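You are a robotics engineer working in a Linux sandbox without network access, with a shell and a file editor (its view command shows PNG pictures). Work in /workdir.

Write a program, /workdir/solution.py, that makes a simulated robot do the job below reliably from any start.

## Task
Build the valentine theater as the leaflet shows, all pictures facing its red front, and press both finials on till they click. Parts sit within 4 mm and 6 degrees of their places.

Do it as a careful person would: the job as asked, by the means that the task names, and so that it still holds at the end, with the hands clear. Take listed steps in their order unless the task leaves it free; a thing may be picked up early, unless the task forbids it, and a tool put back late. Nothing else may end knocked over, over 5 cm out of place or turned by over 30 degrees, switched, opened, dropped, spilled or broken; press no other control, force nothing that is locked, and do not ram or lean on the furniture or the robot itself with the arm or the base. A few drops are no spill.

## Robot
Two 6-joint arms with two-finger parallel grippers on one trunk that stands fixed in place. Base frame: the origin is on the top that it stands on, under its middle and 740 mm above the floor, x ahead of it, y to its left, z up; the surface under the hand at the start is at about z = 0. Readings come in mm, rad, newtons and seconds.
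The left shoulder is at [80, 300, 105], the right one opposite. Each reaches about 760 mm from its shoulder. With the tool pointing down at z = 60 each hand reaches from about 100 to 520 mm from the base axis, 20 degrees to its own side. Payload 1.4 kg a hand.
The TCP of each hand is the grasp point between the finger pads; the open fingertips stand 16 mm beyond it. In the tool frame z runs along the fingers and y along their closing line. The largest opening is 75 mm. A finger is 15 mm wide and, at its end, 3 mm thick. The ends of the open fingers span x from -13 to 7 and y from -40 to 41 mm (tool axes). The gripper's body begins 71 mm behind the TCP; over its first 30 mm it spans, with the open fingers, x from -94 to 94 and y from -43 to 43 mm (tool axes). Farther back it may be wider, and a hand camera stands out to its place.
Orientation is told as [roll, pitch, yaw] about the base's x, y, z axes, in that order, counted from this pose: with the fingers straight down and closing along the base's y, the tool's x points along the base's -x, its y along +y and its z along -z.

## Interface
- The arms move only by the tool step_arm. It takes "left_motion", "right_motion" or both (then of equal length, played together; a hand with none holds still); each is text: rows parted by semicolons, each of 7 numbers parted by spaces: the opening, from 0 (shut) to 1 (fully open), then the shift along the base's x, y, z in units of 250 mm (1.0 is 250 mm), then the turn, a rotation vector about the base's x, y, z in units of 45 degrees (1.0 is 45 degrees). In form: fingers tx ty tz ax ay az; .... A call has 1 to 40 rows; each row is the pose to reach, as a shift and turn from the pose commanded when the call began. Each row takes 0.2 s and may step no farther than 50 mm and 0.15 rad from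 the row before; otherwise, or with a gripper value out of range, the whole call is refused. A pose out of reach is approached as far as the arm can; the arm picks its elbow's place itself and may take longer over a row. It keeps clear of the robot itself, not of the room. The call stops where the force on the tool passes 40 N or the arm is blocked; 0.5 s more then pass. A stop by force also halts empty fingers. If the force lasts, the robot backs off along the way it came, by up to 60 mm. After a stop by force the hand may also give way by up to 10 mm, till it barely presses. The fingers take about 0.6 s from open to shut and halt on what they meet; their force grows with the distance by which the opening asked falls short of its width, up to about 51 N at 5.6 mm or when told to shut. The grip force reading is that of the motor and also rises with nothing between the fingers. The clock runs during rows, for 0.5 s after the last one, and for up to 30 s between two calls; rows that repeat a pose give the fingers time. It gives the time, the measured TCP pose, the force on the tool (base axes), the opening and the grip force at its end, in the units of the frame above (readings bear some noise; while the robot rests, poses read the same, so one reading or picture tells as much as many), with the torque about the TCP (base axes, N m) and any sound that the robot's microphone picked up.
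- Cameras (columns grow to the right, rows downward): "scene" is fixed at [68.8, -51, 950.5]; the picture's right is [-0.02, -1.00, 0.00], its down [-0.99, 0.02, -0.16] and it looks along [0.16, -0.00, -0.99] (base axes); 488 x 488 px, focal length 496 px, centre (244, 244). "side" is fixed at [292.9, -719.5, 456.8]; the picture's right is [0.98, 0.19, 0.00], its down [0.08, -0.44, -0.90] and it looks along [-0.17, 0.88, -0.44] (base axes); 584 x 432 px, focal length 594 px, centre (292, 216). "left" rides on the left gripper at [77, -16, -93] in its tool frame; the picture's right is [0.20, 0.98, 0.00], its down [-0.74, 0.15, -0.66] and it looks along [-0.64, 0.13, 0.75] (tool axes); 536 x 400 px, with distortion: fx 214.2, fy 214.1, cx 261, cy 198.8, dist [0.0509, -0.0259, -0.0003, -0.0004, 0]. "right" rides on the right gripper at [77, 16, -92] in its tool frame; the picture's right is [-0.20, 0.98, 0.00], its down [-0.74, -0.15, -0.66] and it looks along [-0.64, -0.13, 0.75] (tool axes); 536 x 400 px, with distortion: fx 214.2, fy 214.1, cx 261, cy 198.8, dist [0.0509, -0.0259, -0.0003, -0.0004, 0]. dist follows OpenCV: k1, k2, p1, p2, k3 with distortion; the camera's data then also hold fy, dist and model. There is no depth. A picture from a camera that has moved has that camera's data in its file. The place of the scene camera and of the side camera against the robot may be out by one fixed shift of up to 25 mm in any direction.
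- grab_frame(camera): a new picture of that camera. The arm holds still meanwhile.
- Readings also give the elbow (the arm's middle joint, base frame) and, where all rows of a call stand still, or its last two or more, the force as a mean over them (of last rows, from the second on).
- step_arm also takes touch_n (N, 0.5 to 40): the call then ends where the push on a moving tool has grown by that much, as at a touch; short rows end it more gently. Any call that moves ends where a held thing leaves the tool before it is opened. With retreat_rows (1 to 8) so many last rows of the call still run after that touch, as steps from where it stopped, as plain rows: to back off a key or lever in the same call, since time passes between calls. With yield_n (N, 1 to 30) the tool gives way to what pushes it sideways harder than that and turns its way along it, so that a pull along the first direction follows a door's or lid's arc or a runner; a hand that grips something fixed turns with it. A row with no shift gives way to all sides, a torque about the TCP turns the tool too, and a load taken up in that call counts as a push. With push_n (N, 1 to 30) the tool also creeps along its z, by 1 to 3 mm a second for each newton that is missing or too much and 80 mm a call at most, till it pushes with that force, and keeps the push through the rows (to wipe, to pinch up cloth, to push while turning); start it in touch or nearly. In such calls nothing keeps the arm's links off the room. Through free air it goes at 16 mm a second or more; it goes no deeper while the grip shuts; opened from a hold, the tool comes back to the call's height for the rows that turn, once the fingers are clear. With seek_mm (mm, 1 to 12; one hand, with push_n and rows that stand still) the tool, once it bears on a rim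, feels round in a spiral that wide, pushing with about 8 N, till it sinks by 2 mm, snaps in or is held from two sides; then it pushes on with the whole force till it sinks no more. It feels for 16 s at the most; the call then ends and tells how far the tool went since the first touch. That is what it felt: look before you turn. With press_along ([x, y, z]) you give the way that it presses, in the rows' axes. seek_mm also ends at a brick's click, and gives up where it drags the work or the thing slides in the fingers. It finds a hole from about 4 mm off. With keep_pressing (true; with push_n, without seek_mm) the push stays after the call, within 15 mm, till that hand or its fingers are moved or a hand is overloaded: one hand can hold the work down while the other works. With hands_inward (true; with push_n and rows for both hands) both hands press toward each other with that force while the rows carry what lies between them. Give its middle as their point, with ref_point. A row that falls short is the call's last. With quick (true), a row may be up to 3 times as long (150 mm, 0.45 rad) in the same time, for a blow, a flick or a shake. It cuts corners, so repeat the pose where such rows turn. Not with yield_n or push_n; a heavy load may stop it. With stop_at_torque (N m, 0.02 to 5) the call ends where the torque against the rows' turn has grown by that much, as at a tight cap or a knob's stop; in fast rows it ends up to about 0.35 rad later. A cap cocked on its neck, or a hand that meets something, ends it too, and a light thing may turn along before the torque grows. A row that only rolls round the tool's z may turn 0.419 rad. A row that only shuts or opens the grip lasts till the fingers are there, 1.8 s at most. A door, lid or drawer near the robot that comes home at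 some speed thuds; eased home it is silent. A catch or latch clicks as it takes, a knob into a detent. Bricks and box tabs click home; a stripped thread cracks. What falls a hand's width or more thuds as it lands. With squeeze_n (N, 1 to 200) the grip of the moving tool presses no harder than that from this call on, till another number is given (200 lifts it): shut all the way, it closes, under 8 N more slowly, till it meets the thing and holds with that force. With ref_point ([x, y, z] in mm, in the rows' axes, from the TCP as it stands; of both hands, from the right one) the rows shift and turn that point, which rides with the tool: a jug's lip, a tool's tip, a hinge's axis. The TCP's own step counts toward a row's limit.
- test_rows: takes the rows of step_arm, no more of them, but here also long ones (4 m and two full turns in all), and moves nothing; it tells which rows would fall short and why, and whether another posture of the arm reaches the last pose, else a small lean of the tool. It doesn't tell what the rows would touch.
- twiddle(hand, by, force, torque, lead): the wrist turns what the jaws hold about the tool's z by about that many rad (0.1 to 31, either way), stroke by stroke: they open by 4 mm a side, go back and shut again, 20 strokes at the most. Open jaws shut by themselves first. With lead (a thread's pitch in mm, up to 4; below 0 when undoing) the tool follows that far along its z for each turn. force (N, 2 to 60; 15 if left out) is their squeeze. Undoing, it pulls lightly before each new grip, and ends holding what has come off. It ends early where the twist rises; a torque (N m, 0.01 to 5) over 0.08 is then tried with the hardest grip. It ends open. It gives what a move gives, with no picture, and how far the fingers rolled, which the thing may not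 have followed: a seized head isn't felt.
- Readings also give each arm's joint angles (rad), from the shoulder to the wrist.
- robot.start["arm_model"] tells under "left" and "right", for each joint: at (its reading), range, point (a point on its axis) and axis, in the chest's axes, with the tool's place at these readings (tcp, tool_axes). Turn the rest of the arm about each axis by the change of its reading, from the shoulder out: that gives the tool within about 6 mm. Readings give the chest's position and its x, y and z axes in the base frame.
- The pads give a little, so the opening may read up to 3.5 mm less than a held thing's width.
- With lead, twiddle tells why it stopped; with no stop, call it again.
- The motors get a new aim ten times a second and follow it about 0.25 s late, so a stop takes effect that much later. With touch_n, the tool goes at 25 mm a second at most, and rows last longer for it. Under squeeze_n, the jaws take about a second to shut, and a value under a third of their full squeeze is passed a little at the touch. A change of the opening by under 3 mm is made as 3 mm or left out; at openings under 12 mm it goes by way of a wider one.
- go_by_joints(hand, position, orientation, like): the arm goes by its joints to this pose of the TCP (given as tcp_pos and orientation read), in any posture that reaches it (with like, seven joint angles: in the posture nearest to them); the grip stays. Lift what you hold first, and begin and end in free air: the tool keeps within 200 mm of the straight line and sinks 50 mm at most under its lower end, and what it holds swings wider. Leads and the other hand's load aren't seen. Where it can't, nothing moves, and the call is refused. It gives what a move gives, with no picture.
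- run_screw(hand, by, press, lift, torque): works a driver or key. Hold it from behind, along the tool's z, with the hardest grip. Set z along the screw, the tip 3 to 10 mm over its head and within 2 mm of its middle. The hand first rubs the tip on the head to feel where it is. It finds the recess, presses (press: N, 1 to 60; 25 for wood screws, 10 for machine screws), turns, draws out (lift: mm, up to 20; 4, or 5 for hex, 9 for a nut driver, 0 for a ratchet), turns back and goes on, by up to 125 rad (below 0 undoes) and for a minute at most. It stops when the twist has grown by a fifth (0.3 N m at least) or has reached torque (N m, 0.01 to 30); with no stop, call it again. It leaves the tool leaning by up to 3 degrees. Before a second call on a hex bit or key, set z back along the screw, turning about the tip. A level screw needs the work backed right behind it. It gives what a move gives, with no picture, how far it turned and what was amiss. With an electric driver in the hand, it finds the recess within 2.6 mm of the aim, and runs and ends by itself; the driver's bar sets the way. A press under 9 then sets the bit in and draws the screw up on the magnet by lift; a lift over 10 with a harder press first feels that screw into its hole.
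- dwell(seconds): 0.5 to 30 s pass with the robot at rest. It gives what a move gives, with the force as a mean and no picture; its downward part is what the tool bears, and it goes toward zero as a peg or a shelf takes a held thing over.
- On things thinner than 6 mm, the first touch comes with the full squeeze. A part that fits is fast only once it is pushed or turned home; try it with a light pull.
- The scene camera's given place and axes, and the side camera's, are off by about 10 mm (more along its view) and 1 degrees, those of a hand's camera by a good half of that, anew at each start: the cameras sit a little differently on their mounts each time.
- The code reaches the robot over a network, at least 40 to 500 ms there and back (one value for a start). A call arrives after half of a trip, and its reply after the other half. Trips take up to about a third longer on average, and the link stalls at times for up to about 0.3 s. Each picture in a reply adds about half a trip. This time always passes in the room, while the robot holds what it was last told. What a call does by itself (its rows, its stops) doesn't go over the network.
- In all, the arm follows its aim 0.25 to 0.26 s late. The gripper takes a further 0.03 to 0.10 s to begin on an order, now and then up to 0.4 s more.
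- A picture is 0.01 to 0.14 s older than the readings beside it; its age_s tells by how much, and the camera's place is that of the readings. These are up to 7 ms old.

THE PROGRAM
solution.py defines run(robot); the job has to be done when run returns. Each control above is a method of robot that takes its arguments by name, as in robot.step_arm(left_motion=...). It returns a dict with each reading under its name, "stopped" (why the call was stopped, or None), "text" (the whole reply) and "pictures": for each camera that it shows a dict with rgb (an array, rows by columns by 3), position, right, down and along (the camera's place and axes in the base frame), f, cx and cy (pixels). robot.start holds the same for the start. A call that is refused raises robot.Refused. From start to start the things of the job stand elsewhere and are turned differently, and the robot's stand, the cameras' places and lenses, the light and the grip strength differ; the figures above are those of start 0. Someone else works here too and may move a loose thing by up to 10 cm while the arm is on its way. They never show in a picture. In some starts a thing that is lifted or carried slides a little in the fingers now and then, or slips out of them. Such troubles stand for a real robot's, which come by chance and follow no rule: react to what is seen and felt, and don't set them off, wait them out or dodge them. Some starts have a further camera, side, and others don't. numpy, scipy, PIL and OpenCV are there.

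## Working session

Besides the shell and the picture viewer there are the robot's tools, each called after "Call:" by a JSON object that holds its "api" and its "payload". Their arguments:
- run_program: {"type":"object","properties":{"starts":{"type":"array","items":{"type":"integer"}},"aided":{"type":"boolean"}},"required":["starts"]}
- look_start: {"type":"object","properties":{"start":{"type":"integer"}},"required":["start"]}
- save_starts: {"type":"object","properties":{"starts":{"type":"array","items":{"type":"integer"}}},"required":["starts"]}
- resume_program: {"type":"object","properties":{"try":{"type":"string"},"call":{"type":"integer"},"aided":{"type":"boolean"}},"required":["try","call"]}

Start 0 reads:
time: 0.0
left_tcp_pos: [398.9, 298.2, 126.4]
left_orientation: [-0.002, -0.003, 0.003]
left_ft_force: [-0.4, -0.5, -1.0]
left_torque: [0.03, -0.03, 0.0]
left_gripper_width: 75.0
left_grasp_force: 0.1
left_joint angles: [0.003, 0.433, 0.0, 1.292, 1.414, 1.569, 0.007]
left_elbow: [191.0, 298.8, 344.8]
right_tcp_pos: [397.9, -297.7, 130.8]
right_orientation: [0.003, 0.0, -0.002]
right_ft_force: [-0.4, -0.4, -0.5]
right_torque: [0.03, -0.02, 0.03]
right_gripper_width: 75.0
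right_grasp_force: 0.1
right_joint angles: [0.005, 0.435, 0.0, 1.271, 1.436, 1.567, 0.007]
right_elbow: [191.1, -299.0, 345.0]
chest position: [0.1, 0.0, 105.0]
chest axes: [[1.0, 0.0, 0.0], [0.0, 1.0, 0.0], [0.0, 0.0, 1.0]]
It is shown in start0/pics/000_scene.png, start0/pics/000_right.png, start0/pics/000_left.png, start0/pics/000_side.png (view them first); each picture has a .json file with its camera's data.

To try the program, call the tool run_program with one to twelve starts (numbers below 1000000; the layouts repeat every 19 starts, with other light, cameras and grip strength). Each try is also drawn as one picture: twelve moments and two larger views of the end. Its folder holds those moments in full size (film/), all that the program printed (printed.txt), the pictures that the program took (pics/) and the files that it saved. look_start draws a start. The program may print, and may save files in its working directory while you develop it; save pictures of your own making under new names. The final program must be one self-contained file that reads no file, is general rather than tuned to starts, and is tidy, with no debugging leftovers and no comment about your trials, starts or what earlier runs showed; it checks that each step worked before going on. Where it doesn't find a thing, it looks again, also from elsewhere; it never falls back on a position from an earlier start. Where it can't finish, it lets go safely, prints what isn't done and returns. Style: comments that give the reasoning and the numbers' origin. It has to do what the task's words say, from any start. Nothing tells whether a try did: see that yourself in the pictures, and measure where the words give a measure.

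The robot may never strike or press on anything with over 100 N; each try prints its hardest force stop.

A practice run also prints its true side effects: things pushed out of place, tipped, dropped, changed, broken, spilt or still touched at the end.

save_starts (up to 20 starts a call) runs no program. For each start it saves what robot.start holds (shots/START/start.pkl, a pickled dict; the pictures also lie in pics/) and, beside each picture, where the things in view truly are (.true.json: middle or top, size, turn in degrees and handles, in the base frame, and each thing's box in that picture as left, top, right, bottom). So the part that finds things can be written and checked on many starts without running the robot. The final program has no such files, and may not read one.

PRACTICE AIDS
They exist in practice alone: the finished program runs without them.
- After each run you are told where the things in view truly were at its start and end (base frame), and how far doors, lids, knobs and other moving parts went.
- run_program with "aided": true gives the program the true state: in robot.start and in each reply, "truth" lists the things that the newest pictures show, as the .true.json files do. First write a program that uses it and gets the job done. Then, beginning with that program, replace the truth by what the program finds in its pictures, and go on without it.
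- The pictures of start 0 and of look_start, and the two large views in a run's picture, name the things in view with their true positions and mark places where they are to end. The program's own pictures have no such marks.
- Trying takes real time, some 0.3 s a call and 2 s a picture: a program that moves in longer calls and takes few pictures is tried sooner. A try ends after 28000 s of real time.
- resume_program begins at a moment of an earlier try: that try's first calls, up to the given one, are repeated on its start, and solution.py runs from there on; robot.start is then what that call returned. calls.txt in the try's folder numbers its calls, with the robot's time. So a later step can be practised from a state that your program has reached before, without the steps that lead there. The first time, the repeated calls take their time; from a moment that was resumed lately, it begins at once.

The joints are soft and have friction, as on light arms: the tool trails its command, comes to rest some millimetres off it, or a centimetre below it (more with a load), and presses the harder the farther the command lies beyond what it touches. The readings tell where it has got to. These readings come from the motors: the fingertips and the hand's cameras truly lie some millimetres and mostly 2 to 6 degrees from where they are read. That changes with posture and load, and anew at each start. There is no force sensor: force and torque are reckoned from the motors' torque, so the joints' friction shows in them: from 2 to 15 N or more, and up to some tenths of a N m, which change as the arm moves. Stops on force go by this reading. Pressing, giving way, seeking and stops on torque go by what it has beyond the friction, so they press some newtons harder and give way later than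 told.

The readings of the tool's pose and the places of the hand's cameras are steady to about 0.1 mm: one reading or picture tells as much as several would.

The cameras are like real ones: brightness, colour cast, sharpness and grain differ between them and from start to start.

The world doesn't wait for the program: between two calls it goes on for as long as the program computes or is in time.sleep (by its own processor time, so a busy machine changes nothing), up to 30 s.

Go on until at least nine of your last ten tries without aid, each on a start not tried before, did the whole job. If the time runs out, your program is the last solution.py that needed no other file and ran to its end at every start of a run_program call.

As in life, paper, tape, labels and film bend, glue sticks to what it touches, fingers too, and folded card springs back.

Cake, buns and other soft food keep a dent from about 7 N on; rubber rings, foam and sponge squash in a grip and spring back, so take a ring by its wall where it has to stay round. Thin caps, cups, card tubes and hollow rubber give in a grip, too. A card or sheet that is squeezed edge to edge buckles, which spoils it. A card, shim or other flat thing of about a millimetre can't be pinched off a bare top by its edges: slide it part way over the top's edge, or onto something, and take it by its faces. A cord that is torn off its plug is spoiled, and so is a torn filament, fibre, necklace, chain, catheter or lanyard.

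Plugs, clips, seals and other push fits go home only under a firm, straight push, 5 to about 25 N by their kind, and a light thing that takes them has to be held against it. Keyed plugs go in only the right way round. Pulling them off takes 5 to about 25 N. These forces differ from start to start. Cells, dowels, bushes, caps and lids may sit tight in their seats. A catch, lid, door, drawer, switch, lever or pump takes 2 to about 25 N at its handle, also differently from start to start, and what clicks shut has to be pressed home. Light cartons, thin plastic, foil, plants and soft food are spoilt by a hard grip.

```bash
cd /workdir; ls -laR . | head -50; cat start0/pics/*.json
```

```text
.:
total 16
drwxr-xr-x  4 agent agent 4096 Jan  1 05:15 .
drwxr-xr-x 22 root  root  4096 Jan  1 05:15 ..
drwxr-xr-x  2 agent agent 4096 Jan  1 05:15 pics
drwxr-xr-x  3 agent agent 4096 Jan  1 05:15 start0

./pics:
total 8
drwxr-xr-x 2 agent agent 4096 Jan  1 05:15 .
drwxr-xr-x 4 agent agent 4096 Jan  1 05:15 ..

./start0:
total 12
drwxr-xr-x 3 agent agent 4096 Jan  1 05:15 .
drwxr-xr-x 4 agent agent 4096 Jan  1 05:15 ..
drwxr-xr-x 2 agent agent 4096 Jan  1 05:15 pics

./start0/pics:
total 1292
drwxr-xr-x 2 agent agent   4096 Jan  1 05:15 .
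drwxr-xr-x 3 agent agent   4096 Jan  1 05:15 ..
-rw-r--r-- 1 agent agent    275 Jan  1  1970 000_left.json
-rw-r--r-- 1 agent agent 290591 Jan  1  1970 000_left.png
-rw-r--r-- 1 agent agent    275 Jan  1  1970 000_right.json
-rw-r--r-- 1 agent agent 231770 Jan  1  1970 000_right.png
-rw-r--r-- 1 agent agent    195 Jan  1  1970 000_scene.json
-rw-r--r-- 1 agent agent 377949 Jan  1  1970 000_scene.png
-rw-r--r-- 1 agent agent    195 Jan  1  1970 000_side.json
-rw-r--r-- 1 agent agent 392011 Jan  1  1970 000_side.png
{"position": [321.3, 282.3, 219.5], "right": [-0.206, 0.9785, -0.0006], "down": [0.7362, 0.1554, 0.6587], "along": [0.6447, 0.1353, -0.7524], "f": 214.2, "cx": 261.0, "cy": 198.8, "fy": 214.1, "dist": [0.0509, -0.0259, -0.0003, -0.0004, 0], "model": "radial", "age_s": 0.031}{"position": [321.2, -281.8, 222.8], "right": [0.205, 0.9788, 0.0047], "down": [0.7381, -0.1578, 0.6559], "along": [0.6428, -0.131, -0.7548], "f": 214.2, "cx": 261.0, "cy": 198.8, "fy": 214.1, "dist": [0.0509, -0.0259, -0.0003, -0.0004, 0], "model": "radial", "age_s": 0.047}{"position": [68.8, -51.0, 950.5], "right": [-0.0197, -0.9998, 0.0], "down": [-0.9876, 0.0195, -0.1556], "along": [0.1556, -0.0031, -0.9878], "f": 495.8, "cx": 244.0, "cy": 244.0, "age_s": 0.027}{"position": [292.9, -719.5, 456.8], "right": [0.9821, 0.1883, 0.0], "down": [0.0834, -0.4352, -0.8965], "along": [-0.1688, 0.8804, -0.4431], "f": 593.5, "cx": 292.0, "cy": 216.0, "age_s": 0.026}
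```

View /workdir/start0/pics/000_scene.png

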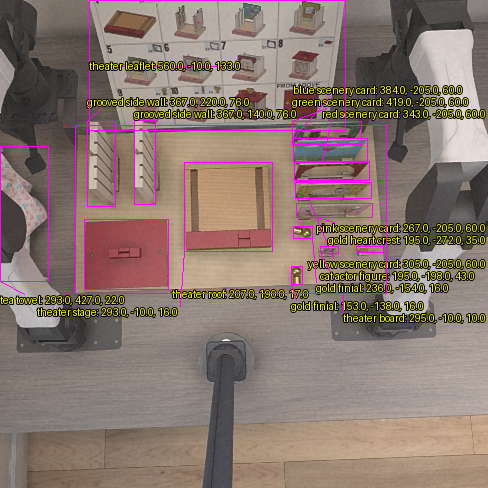

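View /workdir/start0/pics/000_right.png

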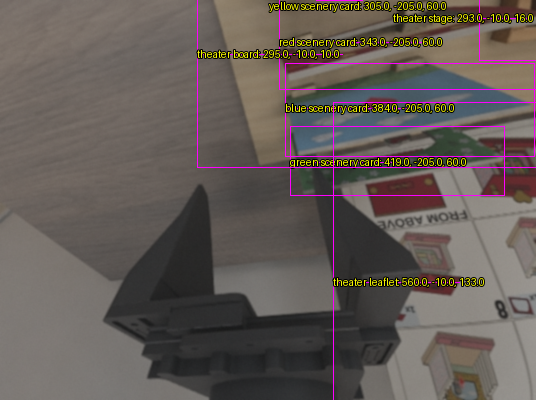

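View /workdir/start0/pics/000_left.png

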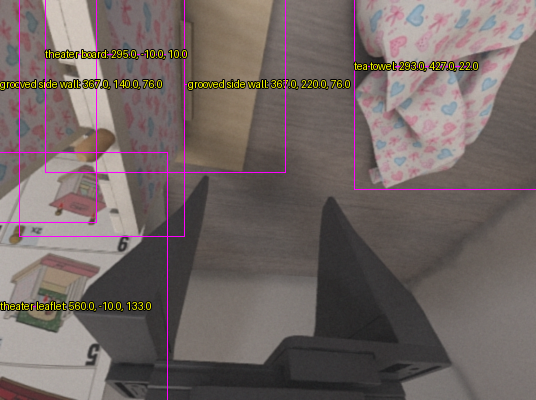

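View /workdir/start0/pics/000_side.png

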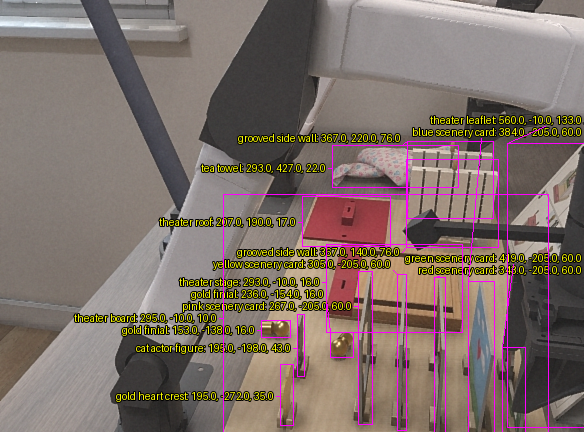

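Call:
{"api": "save_starts", "payload": {"starts": [0,1,2,3,4,5,6,7,8,9,10,11,12,13,14,15,16,17,18]}}

```text
shots/0: start.pkl, pics/000_scene.true.json, pics/000_right.true.json, pics/000_left.true.json, pics/000_side.true.json
shots/1: start.pkl, pics/000_scene.true.json, pics/000_right.true.json, pics/000_left.true.json, pics/000_side.true.json
shots/2: start.pkl, pics/000_scene.true.json, pics/000_right.true.json, pics/000_left.true.json, pics/000_side.true.json
shots/3: start.pkl, pics/000_scene.true.json, pics/000_right.true.json, pics/000_left.true.json, pics/000_side.true.json
shots/4: start.pkl, pics/000_scene.true.json, pics/000_right.true.json, pics/000_left.true.json, pics/000_side.true.json
shots/5: start.pkl, pics/000_scene.true.json, pics/000_right.true.json, pics/000_left.true.json, pics/000_side.true.json
shots/6: start.pkl, pics/000_scene.true.json, pics/000_right.true.json, pics/000_left.true.json, pics/000_side.true.json
shots/7: start.pkl, pics/000_scene.true.json, pics/000_right.true.json, pics/000_left.true.json, pics/000_side.true.json
shots/8: start.pkl, pics/000_scene.true.json, pics/000_right.true.json, pics/000_left.true.json, pics/000_side.true.json
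shots/9: start.pkl, pics/000_scene.true.json, pics/000_right.true.json, pics/000_left.true.json, pics/000_side.true.json
shots/10: start.pkl, pics/000_scene.true.json, pics/000_right.true.json, pics/000_left.true.json, pics/000_side.true.json
shots/11: start.pkl, pics/000_scene.true.json, pics/000_right.true.json, pics/000_left.true.json, pics/000_side.true.json
shots/12: start.pkl, pics/000_scene.true.json, pics/000_right.true.json, pics/000_left.true.json, pics/000_side.true.json
shots/13: start.pkl, pics/000_scene.true.json, pics/000_right.true.json, pics/000_left.true.json, pics/000_side.true.json
shots/14: start.pkl, pics/000_scene.true.json, pics/000_right.true.json, pics/000_left.true.json, pics/000_side.true.json
shots/15: start.pkl, pics/000_scene.true.json, pics/000_right.true.json, pics/000_left.true.json, pics/000_side.true.json
shots/16: start.pkl, pics/000_scene.true.json, pics/000_right.true.json, pics/000_left.true.json, pics/000_side.true.json
shots/17: start.pkl, pics/000_scene.true.json, pics/000_right.true.json, pics/000_left.true.json, pics/000_side.true.json
shots/18: start.pkl, pics/000_scene.true.json, pics/000_right.true.json, pics/000_left.true.json, pics/000_side.true.json
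```

```bash
cd /workdir; nproc; free -g; python3 -c "import cv2,scipy,numpy,sys;print(cv2.__version__,scipy.__version__,numpy.__version__,sys.version)"; pip list 2>/dev/null
```

```text
2
               total        used        free      shared  buff/cache   available
Mem:               3           0           3           0           0           3
Swap:              0           0           0
4.12.0 1.16.1 2.3.5 3.13.15 (main, Aug  5 2026, 12:25:43) [GCC 15.3.0]
```

```bash
cd /workdir; ls shots/0 shots/0/pics; cat shots/0/pics/000_scene.true.json; python3 -c "
import pickle
d=pickle.load(open('shots/0/start.pkl','rb'))
for k,v in d.items():
    if k=='pictures':
        for c,p in v.items(): print(c,{a:(b if a!='rgb' else b.shape) for a,b in p.items()})
    else: print(k,':',v)
"
```

```text
shots/0:
pics
start.pkl

shots/0/pics:
000_left.json
000_left.png
000_left.true.json
000_right.json
000_right.png
000_right.true.json
000_scene.json
000_scene.png
000_scene.true.json
000_side.json
000_side.png
000_side.true.json
{"time_s": 0.0, "things": [{"name": "grooved side wall", "centre": [367.0, 140.0, 76.0], "size": [13.0, 124.0, 140.0], "yaw": -90.0, "tilt": 0, "foot_top_z": [6.0, 146.0], "box": [134, 120, 155, 204]}, {"name": "grooved side wall", "centre": [367.0, 220.0, 76.0], "size": [13.0, 124.0, 140.0], "yaw": -90.0, "tilt": 0, "foot_top_z": [6.0, 146.0], "box": [87, 121, 115, 206]}, {"name": "red scenery card", "centre": [343.0, -205.0, 60.0], "size": [124.0, 3.0, 108.0], "yaw": -90.0, "tilt": 3, "foot_top_z": [6.0, 114.0], "box": [294, 161, 369, 180]}, {"name": "pink scenery card", "centre": [267.0, -205.0, 60.0], "size": [124.0, 3.0, 108.0], "yaw": -90.0, "tilt": 3, "foot_top_z": [6.0, 114.0], "box": [296, 203, 372, 217]}, {"name": "green scenery card", "centre":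 [419.0, -205.0, 60.0], "size": [124.0, 3.0, 108.0], "yaw": -90.0, "tilt": 3, "foot_top_z": [6.0, 114.0], "box": [292, 121, 361, 144]}, {"name": "yellow scenery card", "centre": [305.0, -205.0, 60.0], "size": [124.0, 3.0, 108.0], "yaw": -90.0, "tilt": 3, "foot_top_z": [6.0, 114.0], "box": [295, 182, 371, 198]}, {"name": "blue scenery card", "centre": [384.0, -205.0, 60.0], "size": [124.0, 3.0, 108.0], "yaw": -90.0, "tilt": 0, "foot_top_z": [6.0, 114.0], "box": [293, 138, 367, 162]}, {"name": "theater roof", "centre": [207.0, 190.0, 17.0], "size": [160.0, 132.0, 21.0], "yaw": -90.0, "tilt": 0, "foot_top_z": [6.0, 27.0], "box": [84, 219, 168, 289]}, {"name": "gold heart crest", "centre": [195.0, -272.0, 35.0], "size": [50.0, 3.0, 58.0], "yaw": -90.0, "tilt": 0, "foot_top_z": [6.0, 65.0], "box": [356, 246, 383, 252]}, {"name": "cat actor figure", "centre": [195.0, -198.0, 43.0], "size": [25.0, 3.0, 75.0], "yaw": -90.0, "tilt": 0, "foot_top_z": [6.0, 81.0], "box": [320, 246, 338, 253]}, {"name": "gold finial", "centre": [236.0, -154.0, 16.0], "size": [21.0, 21.0, 34.0], "yaw": 153.0, "tilt": 84, "foot_top_z": [0.0, 31.0], "box": [293, 226, 312, 238]}, {"name": "gold finial", "centre": [153.0, -138.0, 16.0], "size": [21.0, 21.0, 34.0], "yaw": 109.0, "tilt": 83, "foot_top_z": [0.0, 31.0], "box": [291, 266, 302, 284]}, {"name": "tea towel", "centre": [293.0, 427.0, 22.0], "corners": [[155.0, 387.0, 16.0], [166.0, 343.0, 1.0], [440.0, 449.0, 12.0], [401.0, 500.0, 1.0]], "top_z": 55.0, "own_corners": [[429.0, 441.0, 1.0], [309.0, 489.0, 1.0], [166.0, 343.0, 1.0], [273.0, 480.0, 30.0]], "lies_open": 0.2, "box": [0, 146, 48, 281]}, {"name": "theater stage", "centre": [293.0, -10.0, 16.0], "size": [164.0, 168.0, 20.0], "yaw": -90.0, "tilt": 0, "foot_top_z": [6.0, 26.0], "box": [184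, 162, 272, 251]}, {"name": "theater board", "centre": [295.0, -10.0, 10.0], "size": [600.0, 320.0, 19.0], "yaw": -90.0, "tilt": 0, "foot_top_z": [0.0, 19.0], "box": [75, 125, 386, 293]}, {"name": "theater leaflet", "centre": [560.0, -10.0, 133.0], "size": [420.0, 193.0, 265.0], "yaw": -90.0, "tilt": 0, "foot_top_z": [0.0, 265.0], "box": [89, 0, 345, 130]}]}stopped : None
text : time: 0.0
left_tcp_pos: [398.9, 298.2, 126.4]
left_orientation: [-0.002, -0.003, 0.003]
left_ft_force: [-0.4, -0.5, -1.0]
left_torque: [0.03, -0.03, 0.0]
left_gripper_width: 75.0
left_grasp_force: 0.1
left_joint angles: [0.003, 0.433, 0.0, 1.292, 1.414, 1.569, 0.007]
left_elbow: [191.0, 298.8, 344.8]
right_tcp_pos: [397.9, -297.7, 130.8]
right_orientation: [0.003, 0.0, -0.002]
right_ft_force: [-0.4, -0.4, -0.5]
right_torque: [0.03, -0.02, 0.03]
right_gripper_width: 75.0
right_grasp_force: 0.1
right_joint angles: [0.005, 0.435, 0.0, 1.271, 1.436, 1.567, 0.007]
right_elbow: [191.1, -299.0, 345.0]
chest position: [0.1, 0.0, 105.0]
chest axes: [[1.0, 0.0, 0.0], [0.0, 1.0, 0.0], [0.0, 0.0, 1.0]]
time : 0.0
left_tcp_pos : [398.9, 298.2, 126.4]
left_orientation : [-0.002, -0.003, 0.003]
left_ft_force : [-0.4, -0.5, -1.0]
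left_torque : [0.03, -0.03, 0.0]
left_gripper_width : 75.0
left_grasp_force : 0.1
left_joint angles : [0.003, 0.433, 0.0, 1.292, 1.414, 1.569, 0.007]
left_elbow : [191.0, 298.8, 344.8]
right_tcp_pos : [397.9, -297.7, 130.8]
right_orientation : [0.003, 0.0, -0.002]
right_ft_force : [-0.4, -0.4, -0.5]
right_torque : [0.03, -0.02, 0.03]
right_gripper_width : 75.0
right_grasp_force : 0.1
right_joint angles : [0.005, 0.435, 0.0, 1.271, 1.436, 1.567, 0.007]
right_elbow : [191.1, -299.0, 345.0]
chest position : [0.1, 0.0, 105.0]
chest axes : [[1.0, 0.0, 0.0], [0.0, 1.0, 0.0], [0.0, 0.0, 1.0]]
scene {'position': array([ 68.8, -51. , 950.5]), 'right': array([-0.0197, -0.9998,  0.    ]), 'down': array([-0.9876,  0.0195, -0.1556]), 'along': array([ 0.1556, -0.0031, -0.9878]), 'f': 495.8, 'cx': 244.0, 'cy': 244.0, 'age_s': 0.027, 'rgb': (488, 488, 3)}
right {'position': array([ 321.2, -281.8,  222.8]), 'right': array([0.205 , 0.9788, 0.0047]), 'down': array([ 0.7381, -0.1578,  0.6559]), 'along': array([ 0.6428, -0.131 , -0.7548]), 'f': 214.2, 'cx': 261.0, 'cy': 198.8, 'fy': 214.1, 'dist': array([ 0.0509, -0.0259, -0.0003, -0.0004,  0.    ]), 'model': 'radial', 'age_s': 0.047, 'rgb': (400, 536, 3)}
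left {'position': array([321.3, 282.3, 219.5]), 'right': array([-2.060e-01,  9.785e-01, -6.000e-04]), 'down': array([0.7362, 0.1554, 0.6587]), 'along': array([ 0.6447,  0.1353, -0.7524]), 'f': 214.2, 'cx': 261.0, 'cy': 198.8, 'fy': 214.1, 'dist': array([ 0.0509, -0.0259, -0.0003, -0.0004,  0.    ]), 'model': 'radial', 'age_s': 0.031, 'rgb': (400, 536, 3)}
side {'position': array([ 292.9, -719.5,  456.8]), 'right': array([0.9821, 0.1883, 0.    ]), 'down': array([ 0.0834, -0.4352, -0.8965]), 'along': array([-0.1688,  0.8804, -0.4431]), 'f': 593.5, 'cx': 292.0, 'cy': 216.0, 'age_s': 0.026, 'rgb': (432, 584, 3)}
arm_model : {'left': {'at': [0.00367, 0.43232, 0.0, 1.29154, 1.41424, 1.56957, 0.00698], 'range': [[-2.58309, 3.01942], [-1.53589, 2.05949], [0.0, 0.0], [0.03491, 3.05433], [-1.53589, 1.53589], [0.03491, 3.10669], [-2.05949, 2.05949]], 'point': [[60.0, 300.0, -40.9], [80.0, 299.9, 0.0], [80.0, 299.9, 0.0], [190.6, 299.5, 239.7], [441.9, 298.6, 261.7], [481.6, 298.4, 187.8], [442.3, 298.6, 152.4]], 'axis': [[0.0, 0.0, -1.0], [0.0037, 1.0, 0.0], [0.0, 0.0, 0.0], [0.0037, 1.0, 0.0], [0.0037, 1.0, 0.0], [1.0, -0.0037, 0.0034], [-0.0034, 0.0012, 1.0]], 'slides': [False, False, False, False, False, False, False], 'tcp': [398.7, 298.2, 21.2], 'tool_axes': [[-1.0, -0.0034, -0.0034], [-0.0034, 1.0, -0.0012], [0.0034, -0.0012, -1.0]]}, 'right': {'at': [0.00436, 0.43459, 0.0, 1.2706, 1.43588, 1.56783, 0.00646], 'range': [[-2.58309, 3.01942], [-1.53589, 2.05949], [0.0, 0.0], [0.03491, 3.05433], [-1.53589, 1.53589], [0.03491, 3.10669], [-2.05949, 2.05949]], 'point': [[60.0, -300.0, -40.9], [80.0, -299.9, 0.0], [80.0, -299.9, 0.0], [191.1, -299.4, 239.5], [442.0, -298.3, 266.1], [481.5, -298.1, 192.2], [442.0, -298.2, 156.8]], 'axis': [[0.0, 0.0, 1.0], [-0.0044, 1.0, 0.0], [0.0, 0.0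, 0.0], [-0.0044, 1.0, 0.0], [-0.0044, 1.0, 0.0], [-1.0, -0.0044, -0.0006], [0.0006, 0.0031, -1.0]], 'slides': [False, False, False, False, False, False, False], 'tcp': [398.1, -297.7, 25.8], 'tool_axes': [[-1.0, 0.0021, -0.0006], [0.0021, 1.0, 0.0031], [0.0006, 0.0031, -1.0]]}}
```

```bash
cd /workdir; mkdir -p tmp; python3 -c "
import cv2,numpy as np
ims=[]
for s in range(19):
    im=cv2.imread(f'shots/{s}/pics/000_scene.png')
    print(s,im.shape)
    im=cv2.resize(im,(488,488))[:340]
    cv2.putText(im,str(s),(5,330),0,0.8,(0,255,255),2)
    ims.append(im)
ims.append(ims[0]*0)
cv2.imwrite('tmp/a.png',np.vstack([np.hstack(ims[i*4:i*4+4]) for i in range(5)]))
"; ls shots/*/pics/*side.png
```

```text
0 (488, 488, 3)
1 (488, 488, 3)
2 (488, 488, 3)
3 (488, 488, 3)
4 (488, 488, 3)
5 (488, 488, 3)
6 (488, 488, 3)
7 (488, 488, 3)
8 (488, 488, 3)
9 (488, 488, 3)
10 (488, 488, 3)
11 (488, 488, 3)
12 (488, 488, 3)
13 (488, 488, 3)
14 (488, 488, 3)
15 (488, 488, 3)
16 (488, 488, 3)
17 (488, 488, 3)
18 (488, 488, 3)
shots/0/pics/000_side.png
shots/1/pics/000_side.png
shots/10/pics/000_side.png
shots/11/pics/000_side.png
shots/12/pics/000_side.png
shots/13/pics/000_side.png
shots/14/pics/000_side.png
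shots/15/pics/000_side.png
shots/16/pics/000_side.png
shots/17/pics/000_side.png
shots/18/pics/000_side.png
shots/2/pics/000_side.png
shots/3/pics/000_side.png
shots/4/pics/000_side.png
shots/5/pics/000_side.png
shots/6/pics/000_side.png
shots/7/pics/000_side.png
shots/8/pics/000_side.png
shots/9/pics/000_side.png
```

View /workdir/tmp/a.png

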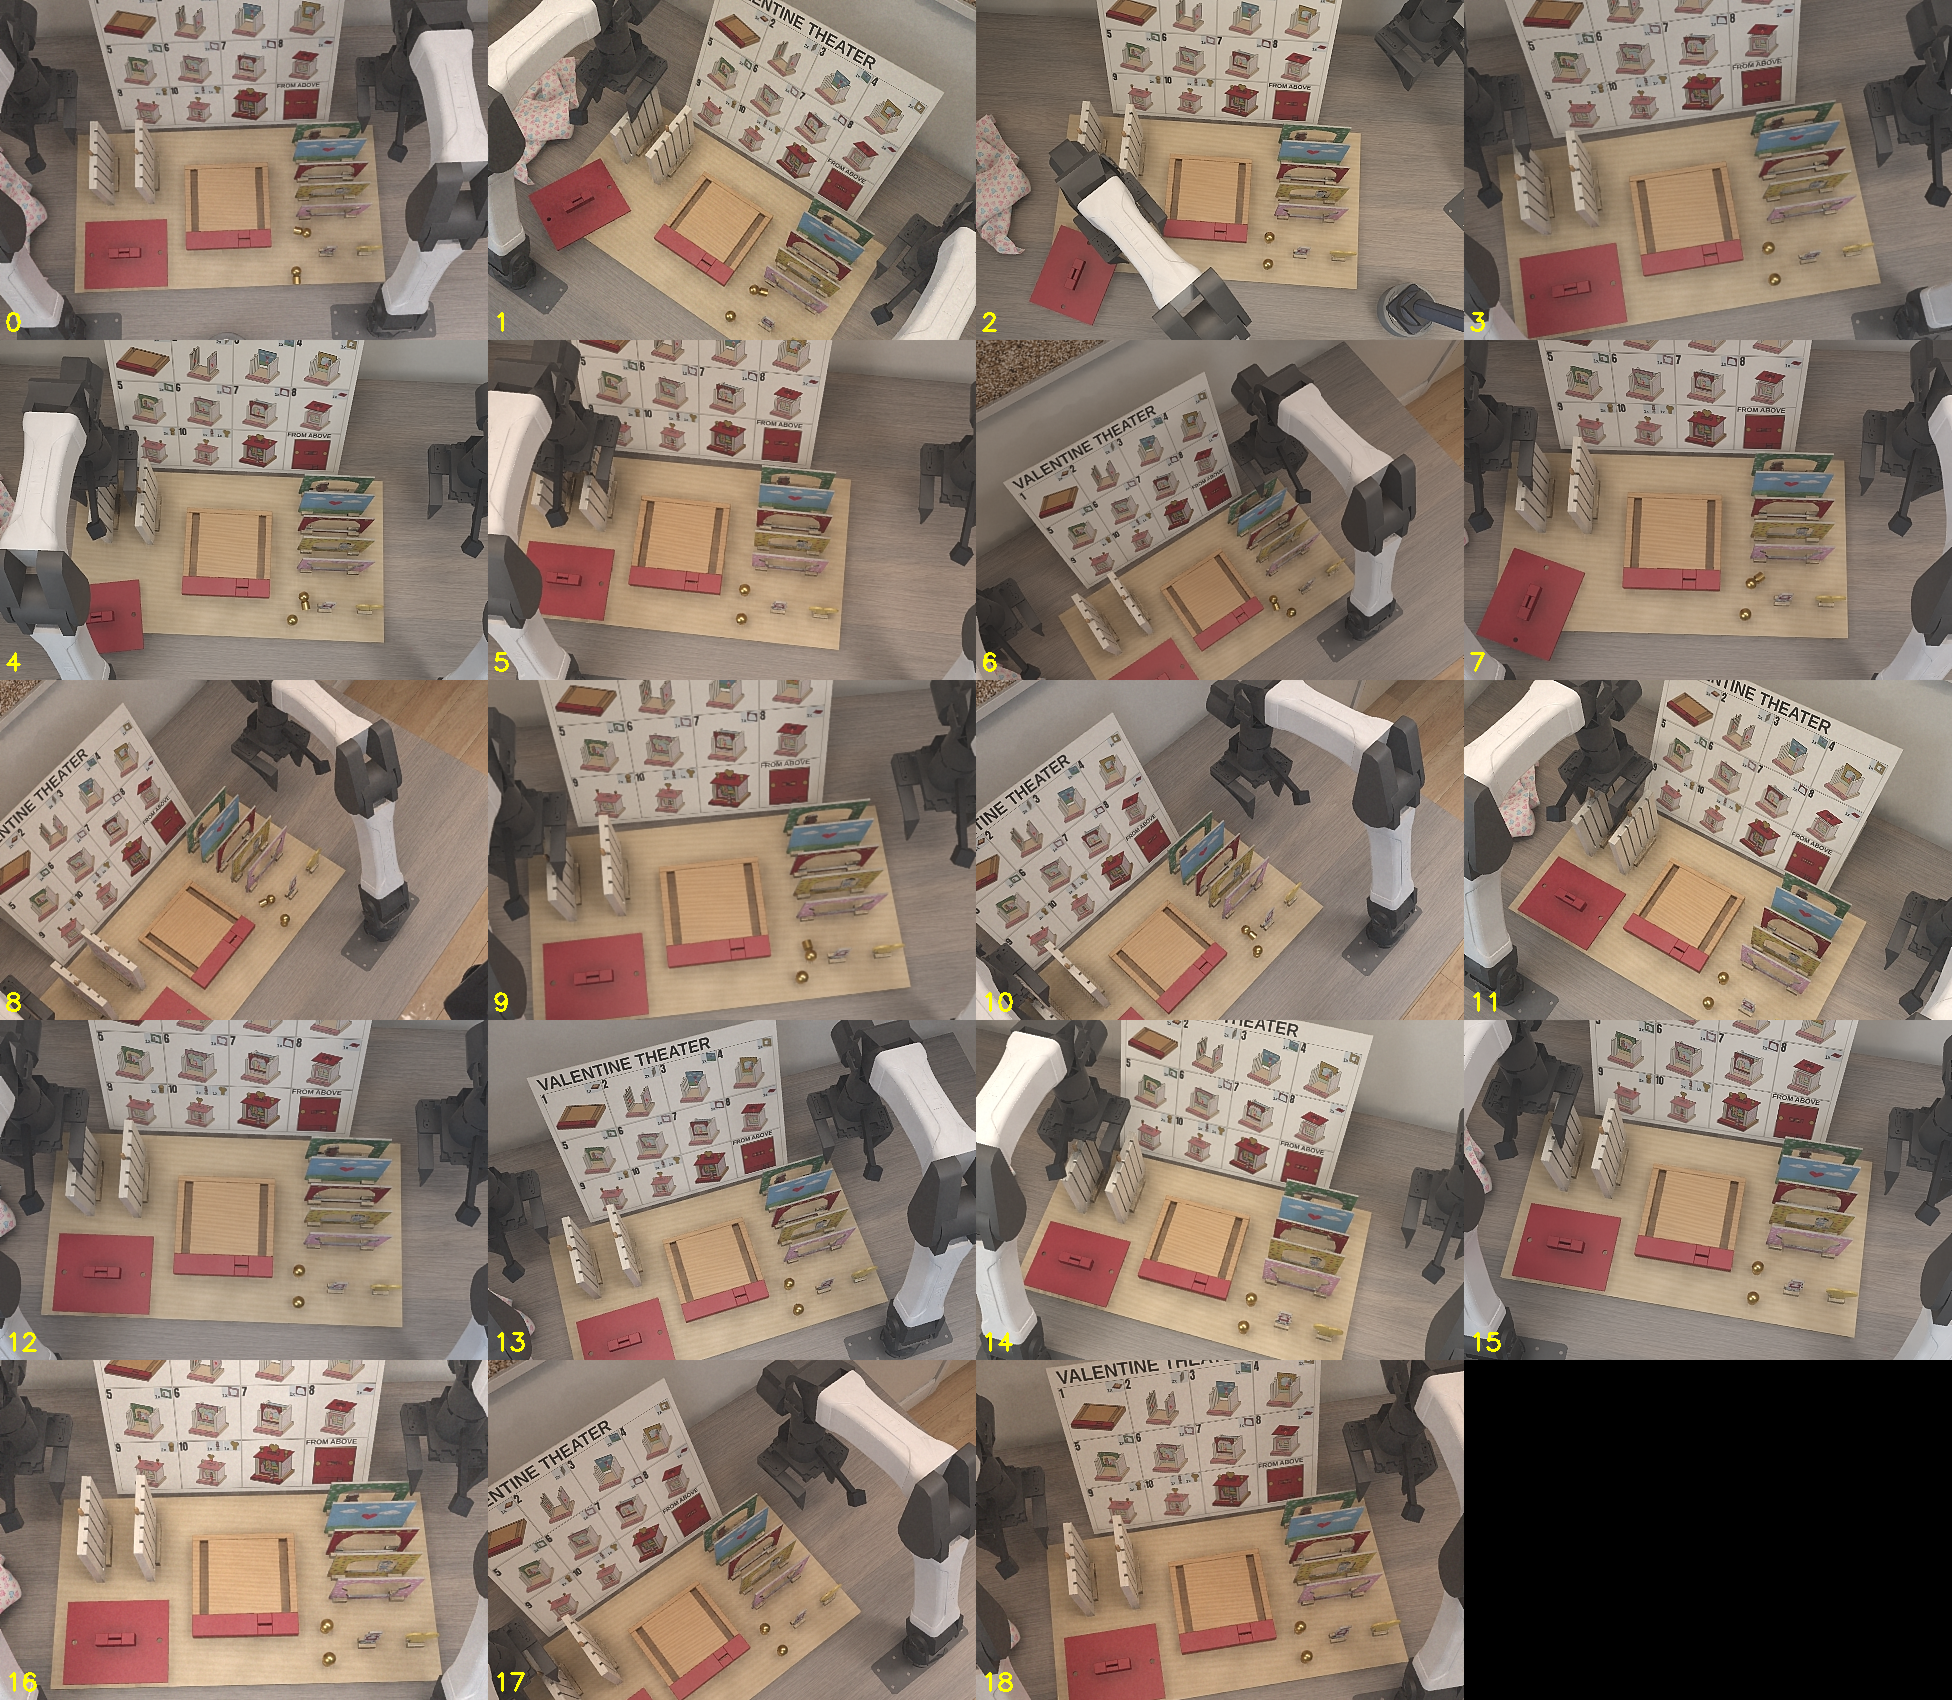

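```bash
cd /workdir; python3 -c "
import json
for s in range(19):
    t=json.load(open(f'shots/{s}/pics/000_scene.true.json'))['things']
    print('---',s, json.load(open(f'shots/{s}/pics/000_scene.json'))['position'])
    o=[]
    for x in t:
        n=x['name'].replace(' scenery card','').replace('theater ','').replace('grooved side ','').replace('gold ','').replace(' actor figure','')
        o.append('%s %s y%s%s'%(n,','.join('%d'%v for v in x['centre']),'%d'%x['yaw'] if 'yaw' in x else '', (' t%d'%x['tilt']) if x.get('tilt') else ''))
    print(' | '.join(o))
"
```

```text
--- 0 [68.8, -51.0, 950.5]
wall 367,140,76 y-90 | wall 367,220,76 y-90 | red 343,-205,60 y-90 t3 | pink 267,-205,60 y-90 t3 | green 419,-205,60 y-90 t3 | yellow 305,-205,60 y-90 t3 | blue 384,-205,60 y-90 | roof 207,190,17 y-90 | heart crest 195,-272,35 y-90 | cat 195,-198,43 y-90 | finial 236,-154,16 y153 t84 | finial 153,-138,16 y109 t83 | tea towel 293,427,22 y | stage 293,-10,16 y-90 | board 295,-10,10 y-90 | leaflet 560,-10,133 y-90
--- 1 [94.2, -148.1, 956.9]
wall 417,190,76 y-90 | wall 417,270,76 y-90 | red 393,-155,60 y-90 t3 | pink 317,-155,60 y-90 t3 | green 470,-155,60 y-90 t3 | yellow 355,-155,60 y-90 t3 | blue 434,-155,60 y-90 | roof 235,289,17 y-24 | heart crest 245,-222,35 y-90 | cat 245,-148,43 y-90 | finial 288,-99,16 y-139 t83 | finial 218,-85,23 y-90 | tea towel 343,477,22 y | stage 343,40,16 y-90 | board 345,40,10 y-90 | leaflet 611,31,133 y-90
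--- 2 [180.4, 304.8, 1035.7]
wall 571,193,76 y-135 | wall 627,250,76 y-135 | red 310,-34,60 y-135 t3 | pink 256,20,60 y-135 t3 | green 364,-88,60 y-135 t3 | yellow 283,-7,60 y-135 t3 | blue 339,-63,60 y-135 | roof 464,431,16 y119 t3 | heart crest 158,23,35 y-135 | cat 210,76,43 y-135 | finial 272,103,23 y-135 | finial 235,139,23 y-135 | stage 412,139,16 y-135 | board 414,138,10 y-135 | tea towel 721,448,22 y | leaflet 601,-49,133 y-135
--- 3 [90.5, 47.0, 947.9]
wall 367,190,76 y-90 | wall 367,270,76 y-90 | red 343,-155,60 y-90 t3 | pink 267,-155,60 y-90 t3 | green 419,-155,60 y-90 t3 | yellow 305,-155,60 y-90 t3 | blue 384,-155,60 y-90 | roof 207,240,17 y-90 | heart crest 195,-222,35 y-90 | cat 195,-148,43 y-90 | finial 220,-85,23 y-90 | finial 168,-85,23 y-90 | tea towel 293,477,22 y | stage 293,40,16 y-90 | board 295,40,10 y-90 | leaflet 565,29,133 y-91
--- 4 [97.4, 42.6, 996.3]
wall 417,240,76 y-90 | wall 417,320,76 y-90 | red 393,-105,60 y-90 t3 | pink 317,-105,60 y-90 t3 | green 470,-105,60 y-90 t3 | yellow 355,-105,60 y-90 t3 | blue 434,-105,60 y-90 | roof 209,326,17 y-82 | heart crest 245,-172,35 y-90 | cat 245,-98,43 y-90 | finial 257,-59,16 y-98 t83 | finial 218,-35,23 y-90 | stage 343,90,16 y-90 | board 345,90,10 y-90 | tea towel 343,527,22 y | leaflet 610,90,133 y-90
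--- 5 [82.9, -14.1, 979.8]
wall 417,290,76 y-90 | wall 417,370,76 y-90 | red 393,-55,60 y-90 t3 | pink 317,-55,60 y-90 t3 | green 469,-55,60 y-90 t3 | yellow 355,-55,60 y-90 t3 | blue 434,-55,60 y-90 | roof 257,340,17 y-90 | heart crest 245,-122,35 y-90 | cat 245,-48,43 y-90 | finial 270,15,23 y-90 | finial 218,15,23 y-90 | stage 343,140,16 y-90 | board 345,140,10 y-90 | leaflet 615,128,133 y-90 | tea towel 343,577,22 y
--- 6 [89.2, 45.1, 968.1]
wall 367,90,76 y-90 | wall 367,170,76 y-90 | red 343,-255,60 y-90 t3 | pink 267,-255,60 y-90 t3 | green 419,-255,60 y-90 t3 | yellow 305,-255,60 y-90 t3 | blue 384,-255,60 y-90 | roof 207,140,17 y-90 | heart crest 195,-322,35 y-90 | cat 195,-248,43 y-90 | finial 208,-170,16 y-124 t83 | finial 168,-185,23 y-90 | tea towel 293,377,22 y | stage 293,-60,16 y-90 | board 295,-60,10 y-90 | leaflet 564,-56,133 y-91
--- 7 [91.0, -27.7, 970.5]
wall 417,190,76 y-90 | wall 417,270,76 y-90 | red 393,-155,60 y-90 t3 | pink 317,-155,60 y-90 t3 | green 470,-155,60 y-90 t3 | yellow 355,-155,60 y-90 t3 | blue 434,-155,60 y-90 | roof 230,277,17 y-18 | heart crest 245,-222,35 y-90 | cat 245,-148,43 y-90 | finial 278,-101,16 y-122 t83 | finial 218,-85,23 y-90 | tea towel 343,477,22 y | stage 343,40,16 y-90 | board 345,40,10 y-90 | leaflet 610,40,133 y-90
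--- 8 [-24.3, 283.2, 1250.9]
wall 417,90,76 y-90 | wall 417,170,76 y-90 | red 393,-255,60 y-90 t3 | pink 317,-255,60 y-90 t3 | green 469,-255,60 y-90 t3 | yellow 355,-255,60 y-90 t3 | blue 434,-255,60 y-90 | roof 257,140,17 y-90 | heart crest 245,-322,35 y-90 | cat 245,-248,43 y-90 | finial 272,-202,16 y134 t83 | finial 218,-185,23 y-90 | tea towel 343,377,22 y | stage 343,-60,16 y-90 | board 345,-60,10 y-90 | leaflet 610,-60,133 y-90
--- 9 [79.0, 46.1, 935.6]
wall 417,190,76 y-90 | wall 417,270,76 y-90 | red 393,-155,60 y-90 t3 | pink 317,-155,60 y-90 t3 | green 469,-155,60 y-90 t3 | yellow 355,-155,60 y-90 t3 | blue 434,-155,60 y-90 | roof 257,240,17 y-90 | heart crest 245,-222,35 y-90 | cat 245,-148,43 y-90 | finial 260,-105,16 y-62 t83 | finial 218,-85,23 y-90 | tea towel 343,477,22 y | stage 343,40,16 y-90 | board 345,40,10 y-90 | leaflet 614,41,133 y-91
--- 10 [67.6, 190.3, 911.3]
wall 417,190,76 y-90 | wall 417,270,76 y-90 | red 393,-155,60 y-90 t3 | pink 317,-155,60 y-90 t3 | green 469,-155,60 y-90 t3 | yellow 355,-155,60 y-90 t3 | blue 434,-155,60 y-90 | roof 257,240,17 y-90 | heart crest 245,-222,35 y-90 | cat 245,-148,43 y-90 | finial 259,-106,16 y-107 t83 | finial 218,-85,23 y-90 | tea towel 343,477,22 y | stage 343,40,16 y-90 | board 345,40,10 y-90 | leaflet 612,39,133 y-90
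--- 11 [50.9, -139.0, 932.3]
wall 417,240,76 y-90 | wall 417,320,76 y-90 | red 393,-105,60 y-90 t3 | pink 317,-105,60 y-90 t3 | green 469,-105,60 y-90 t3 | yellow 355,-105,60 y-90 t3 | blue 434,-105,60 y-90 | roof 257,290,17 y-90 | heart crest 245,-172,35 y-90 | cat 245,-98,43 y-90 | finial 270,-35,23 y-90 | finial 218,-35,23 y-90 | stage 343,90,16 y-90 | board 345,90,10 y-90 | tea towel 343,527,22 y | leaflet 610,90,133 y-90
--- 12 [120.3, -7.5, 945.4]
wall 417,190,76 y-90 | wall 417,270,76 y-90 | red 393,-155,60 y-90 t3 | pink 317,-155,60 y-90 t3 | green 469,-155,60 y-90 t3 | yellow 355,-155,60 y-90 t3 | blue 434,-155,60 y-90 | roof 257,240,17 y-90 | heart crest 245,-222,35 y-90 | cat 245,-148,43 y-90 | finial 270,-85,23 y-90 | finial 218,-85,23 y-90 | tea towel 343,477,22 y | stage 343,40,16 y-90 | board 345,40,10 y-90 | leaflet 610,40,133 y-90
--- 13 [16.3, 54.0, 937.3]
wall 367,140,76 y-90 | wall 367,220,76 y-90 | red 343,-205,60 y-90 t3 | pink 267,-205,60 y-90 t3 | green 419,-205,60 y-90 t3 | yellow 305,-205,60 y-90 t3 | blue 384,-205,60 y-90 | roof 207,190,17 y-90 | heart crest 195,-272,35 y-90 | cat 195,-198,43 y-90 | finial 220,-135,23 y-90 | finial 168,-135,23 y-90 | tea towel 293,427,22 y | stage 293,-10,16 y-90 | board 295,-10,10 y-90 | leaflet 560,-10,133 y-90
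--- 14 [-20.2, -79.2, 920.6]
wall 417,240,76 y-90 | wall 417,320,76 y-90 | red 393,-105,60 y-90 t3 | pink 317,-105,60 y-90 t3 | green 469,-105,60 y-90 t3 | yellow 355,-105,60 y-90 t3 | blue 434,-105,60 y-90 | roof 257,290,17 y-90 | heart crest 245,-172,35 y-90 | cat 245,-98,43 y-90 | finial 270,-35,23 y-90 | finial 218,-35,23 y-90 | stage 343,90,16 y-90 | board 345,90,10 y-90 | tea towel 343,527,22 y | leaflet 610,90,133 y-90
--- 15 [25.6, -44.5, 920.1]
wall 417,190,76 y-90 | wall 417,270,76 y-90 | red 393,-155,60 y-90 t3 | pink 317,-155,60 y-90 t3 | green 469,-155,60 y-90 t3 | yellow 355,-155,60 y-90 t3 | blue 434,-155,60 y-90 | roof 257,240,17 y-90 | heart crest 245,-222,35 y-90 | cat 245,-148,43 y-90 | finial 270,-85,23 y-90 | finial 218,-85,23 y-90 | tea towel 343,477,22 y | stage 343,40,16 y-90 | board 345,40,10 y-90 | leaflet 610,40,133 y-90
--- 16 [-34.9, 7.0, 926.0]
wall 367,140,76 y-90 | wall 367,220,76 y-90 | red 343,-205,60 y-90 t3 | pink 267,-205,60 y-90 t3 | green 419,-205,60 y-90 t3 | yellow 305,-205,60 y-90 t3 | blue 384,-205,60 y-90 | roof 207,190,17 y-90 | heart crest 195,-272,35 y-90 | cat 195,-198,43 y-90 | finial 220,-135,23 y-90 | finial 168,-135,23 y-90 | tea towel 293,427,22 y | stage 293,-10,16 y-90 | board 295,-10,10 y-90 | leaflet 560,-10,133 y-90
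--- 17 [117.2, 101.3, 940.1]
wall 417,190,76 y-90 | wall 417,270,76 y-90 | red 393,-155,60 y-90 t3 | pink 317,-155,60 y-90 t3 | green 469,-155,60 y-90 t3 | yellow 355,-155,60 y-90 t3 | blue 434,-155,60 y-90 | roof 257,240,17 y-90 | heart crest 245,-222,35 y-90 | cat 245,-148,43 y-90 | finial 270,-85,23 y-90 | finial 218,-85,23 y-90 | tea towel 343,477,22 y | stage 343,40,16 y-90 | board 345,40,10 y-90 | leaflet 610,40,133 y-90
--- 18 [2.7, 34.1, 935.8]
wall 367,140,76 y-90 | wall 367,220,76 y-90 | red 343,-205,60 y-90 t3 | pink 267,-205,60 y-90 t3 | green 419,-205,60 y-90 t3 | yellow 305,-205,60 y-90 t3 | blue 384,-205,60 y-90 | roof 207,190,17 y-90 | heart crest 195,-272,35 y-90 | cat 195,-198,43 y-90 | finial 220,-135,23 y-90 | finial 168,-135,23 y-90 | tea towel 293,427,22 y | stage 293,-10,16 y-90 | board 295,-10,10 y-90 | leaflet 560,-10,133 y-90
```

```bash
cd /workdir; python3 -c "
import cv2,numpy as np
im=cv2.imread('shots/16/pics/000_scene.png')[0:340,30:470]
cv2.imwrite('tmp/a.png',cv2.resize(im,None,fx=3.4,fy=3.4,interpolation=cv2.INTER_CUBIC))
ims=[]
for s in range(19):
    im=cv2.imread(f'shots/{s}/pics/000_side.png')
    im=cv2.resize(im,(438,324))
    cv2.putText(im,str(s),(5,320),0,0.8,(0,255,255),2)
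    ims.append(im)
ims.append(ims[0]*0)
cv2.imwrite('tmp/b.png',np.vstack([np.hstack(ims[i*4:i*4+4]) for i in range(5)]))
"
```

```text
(no output)
```

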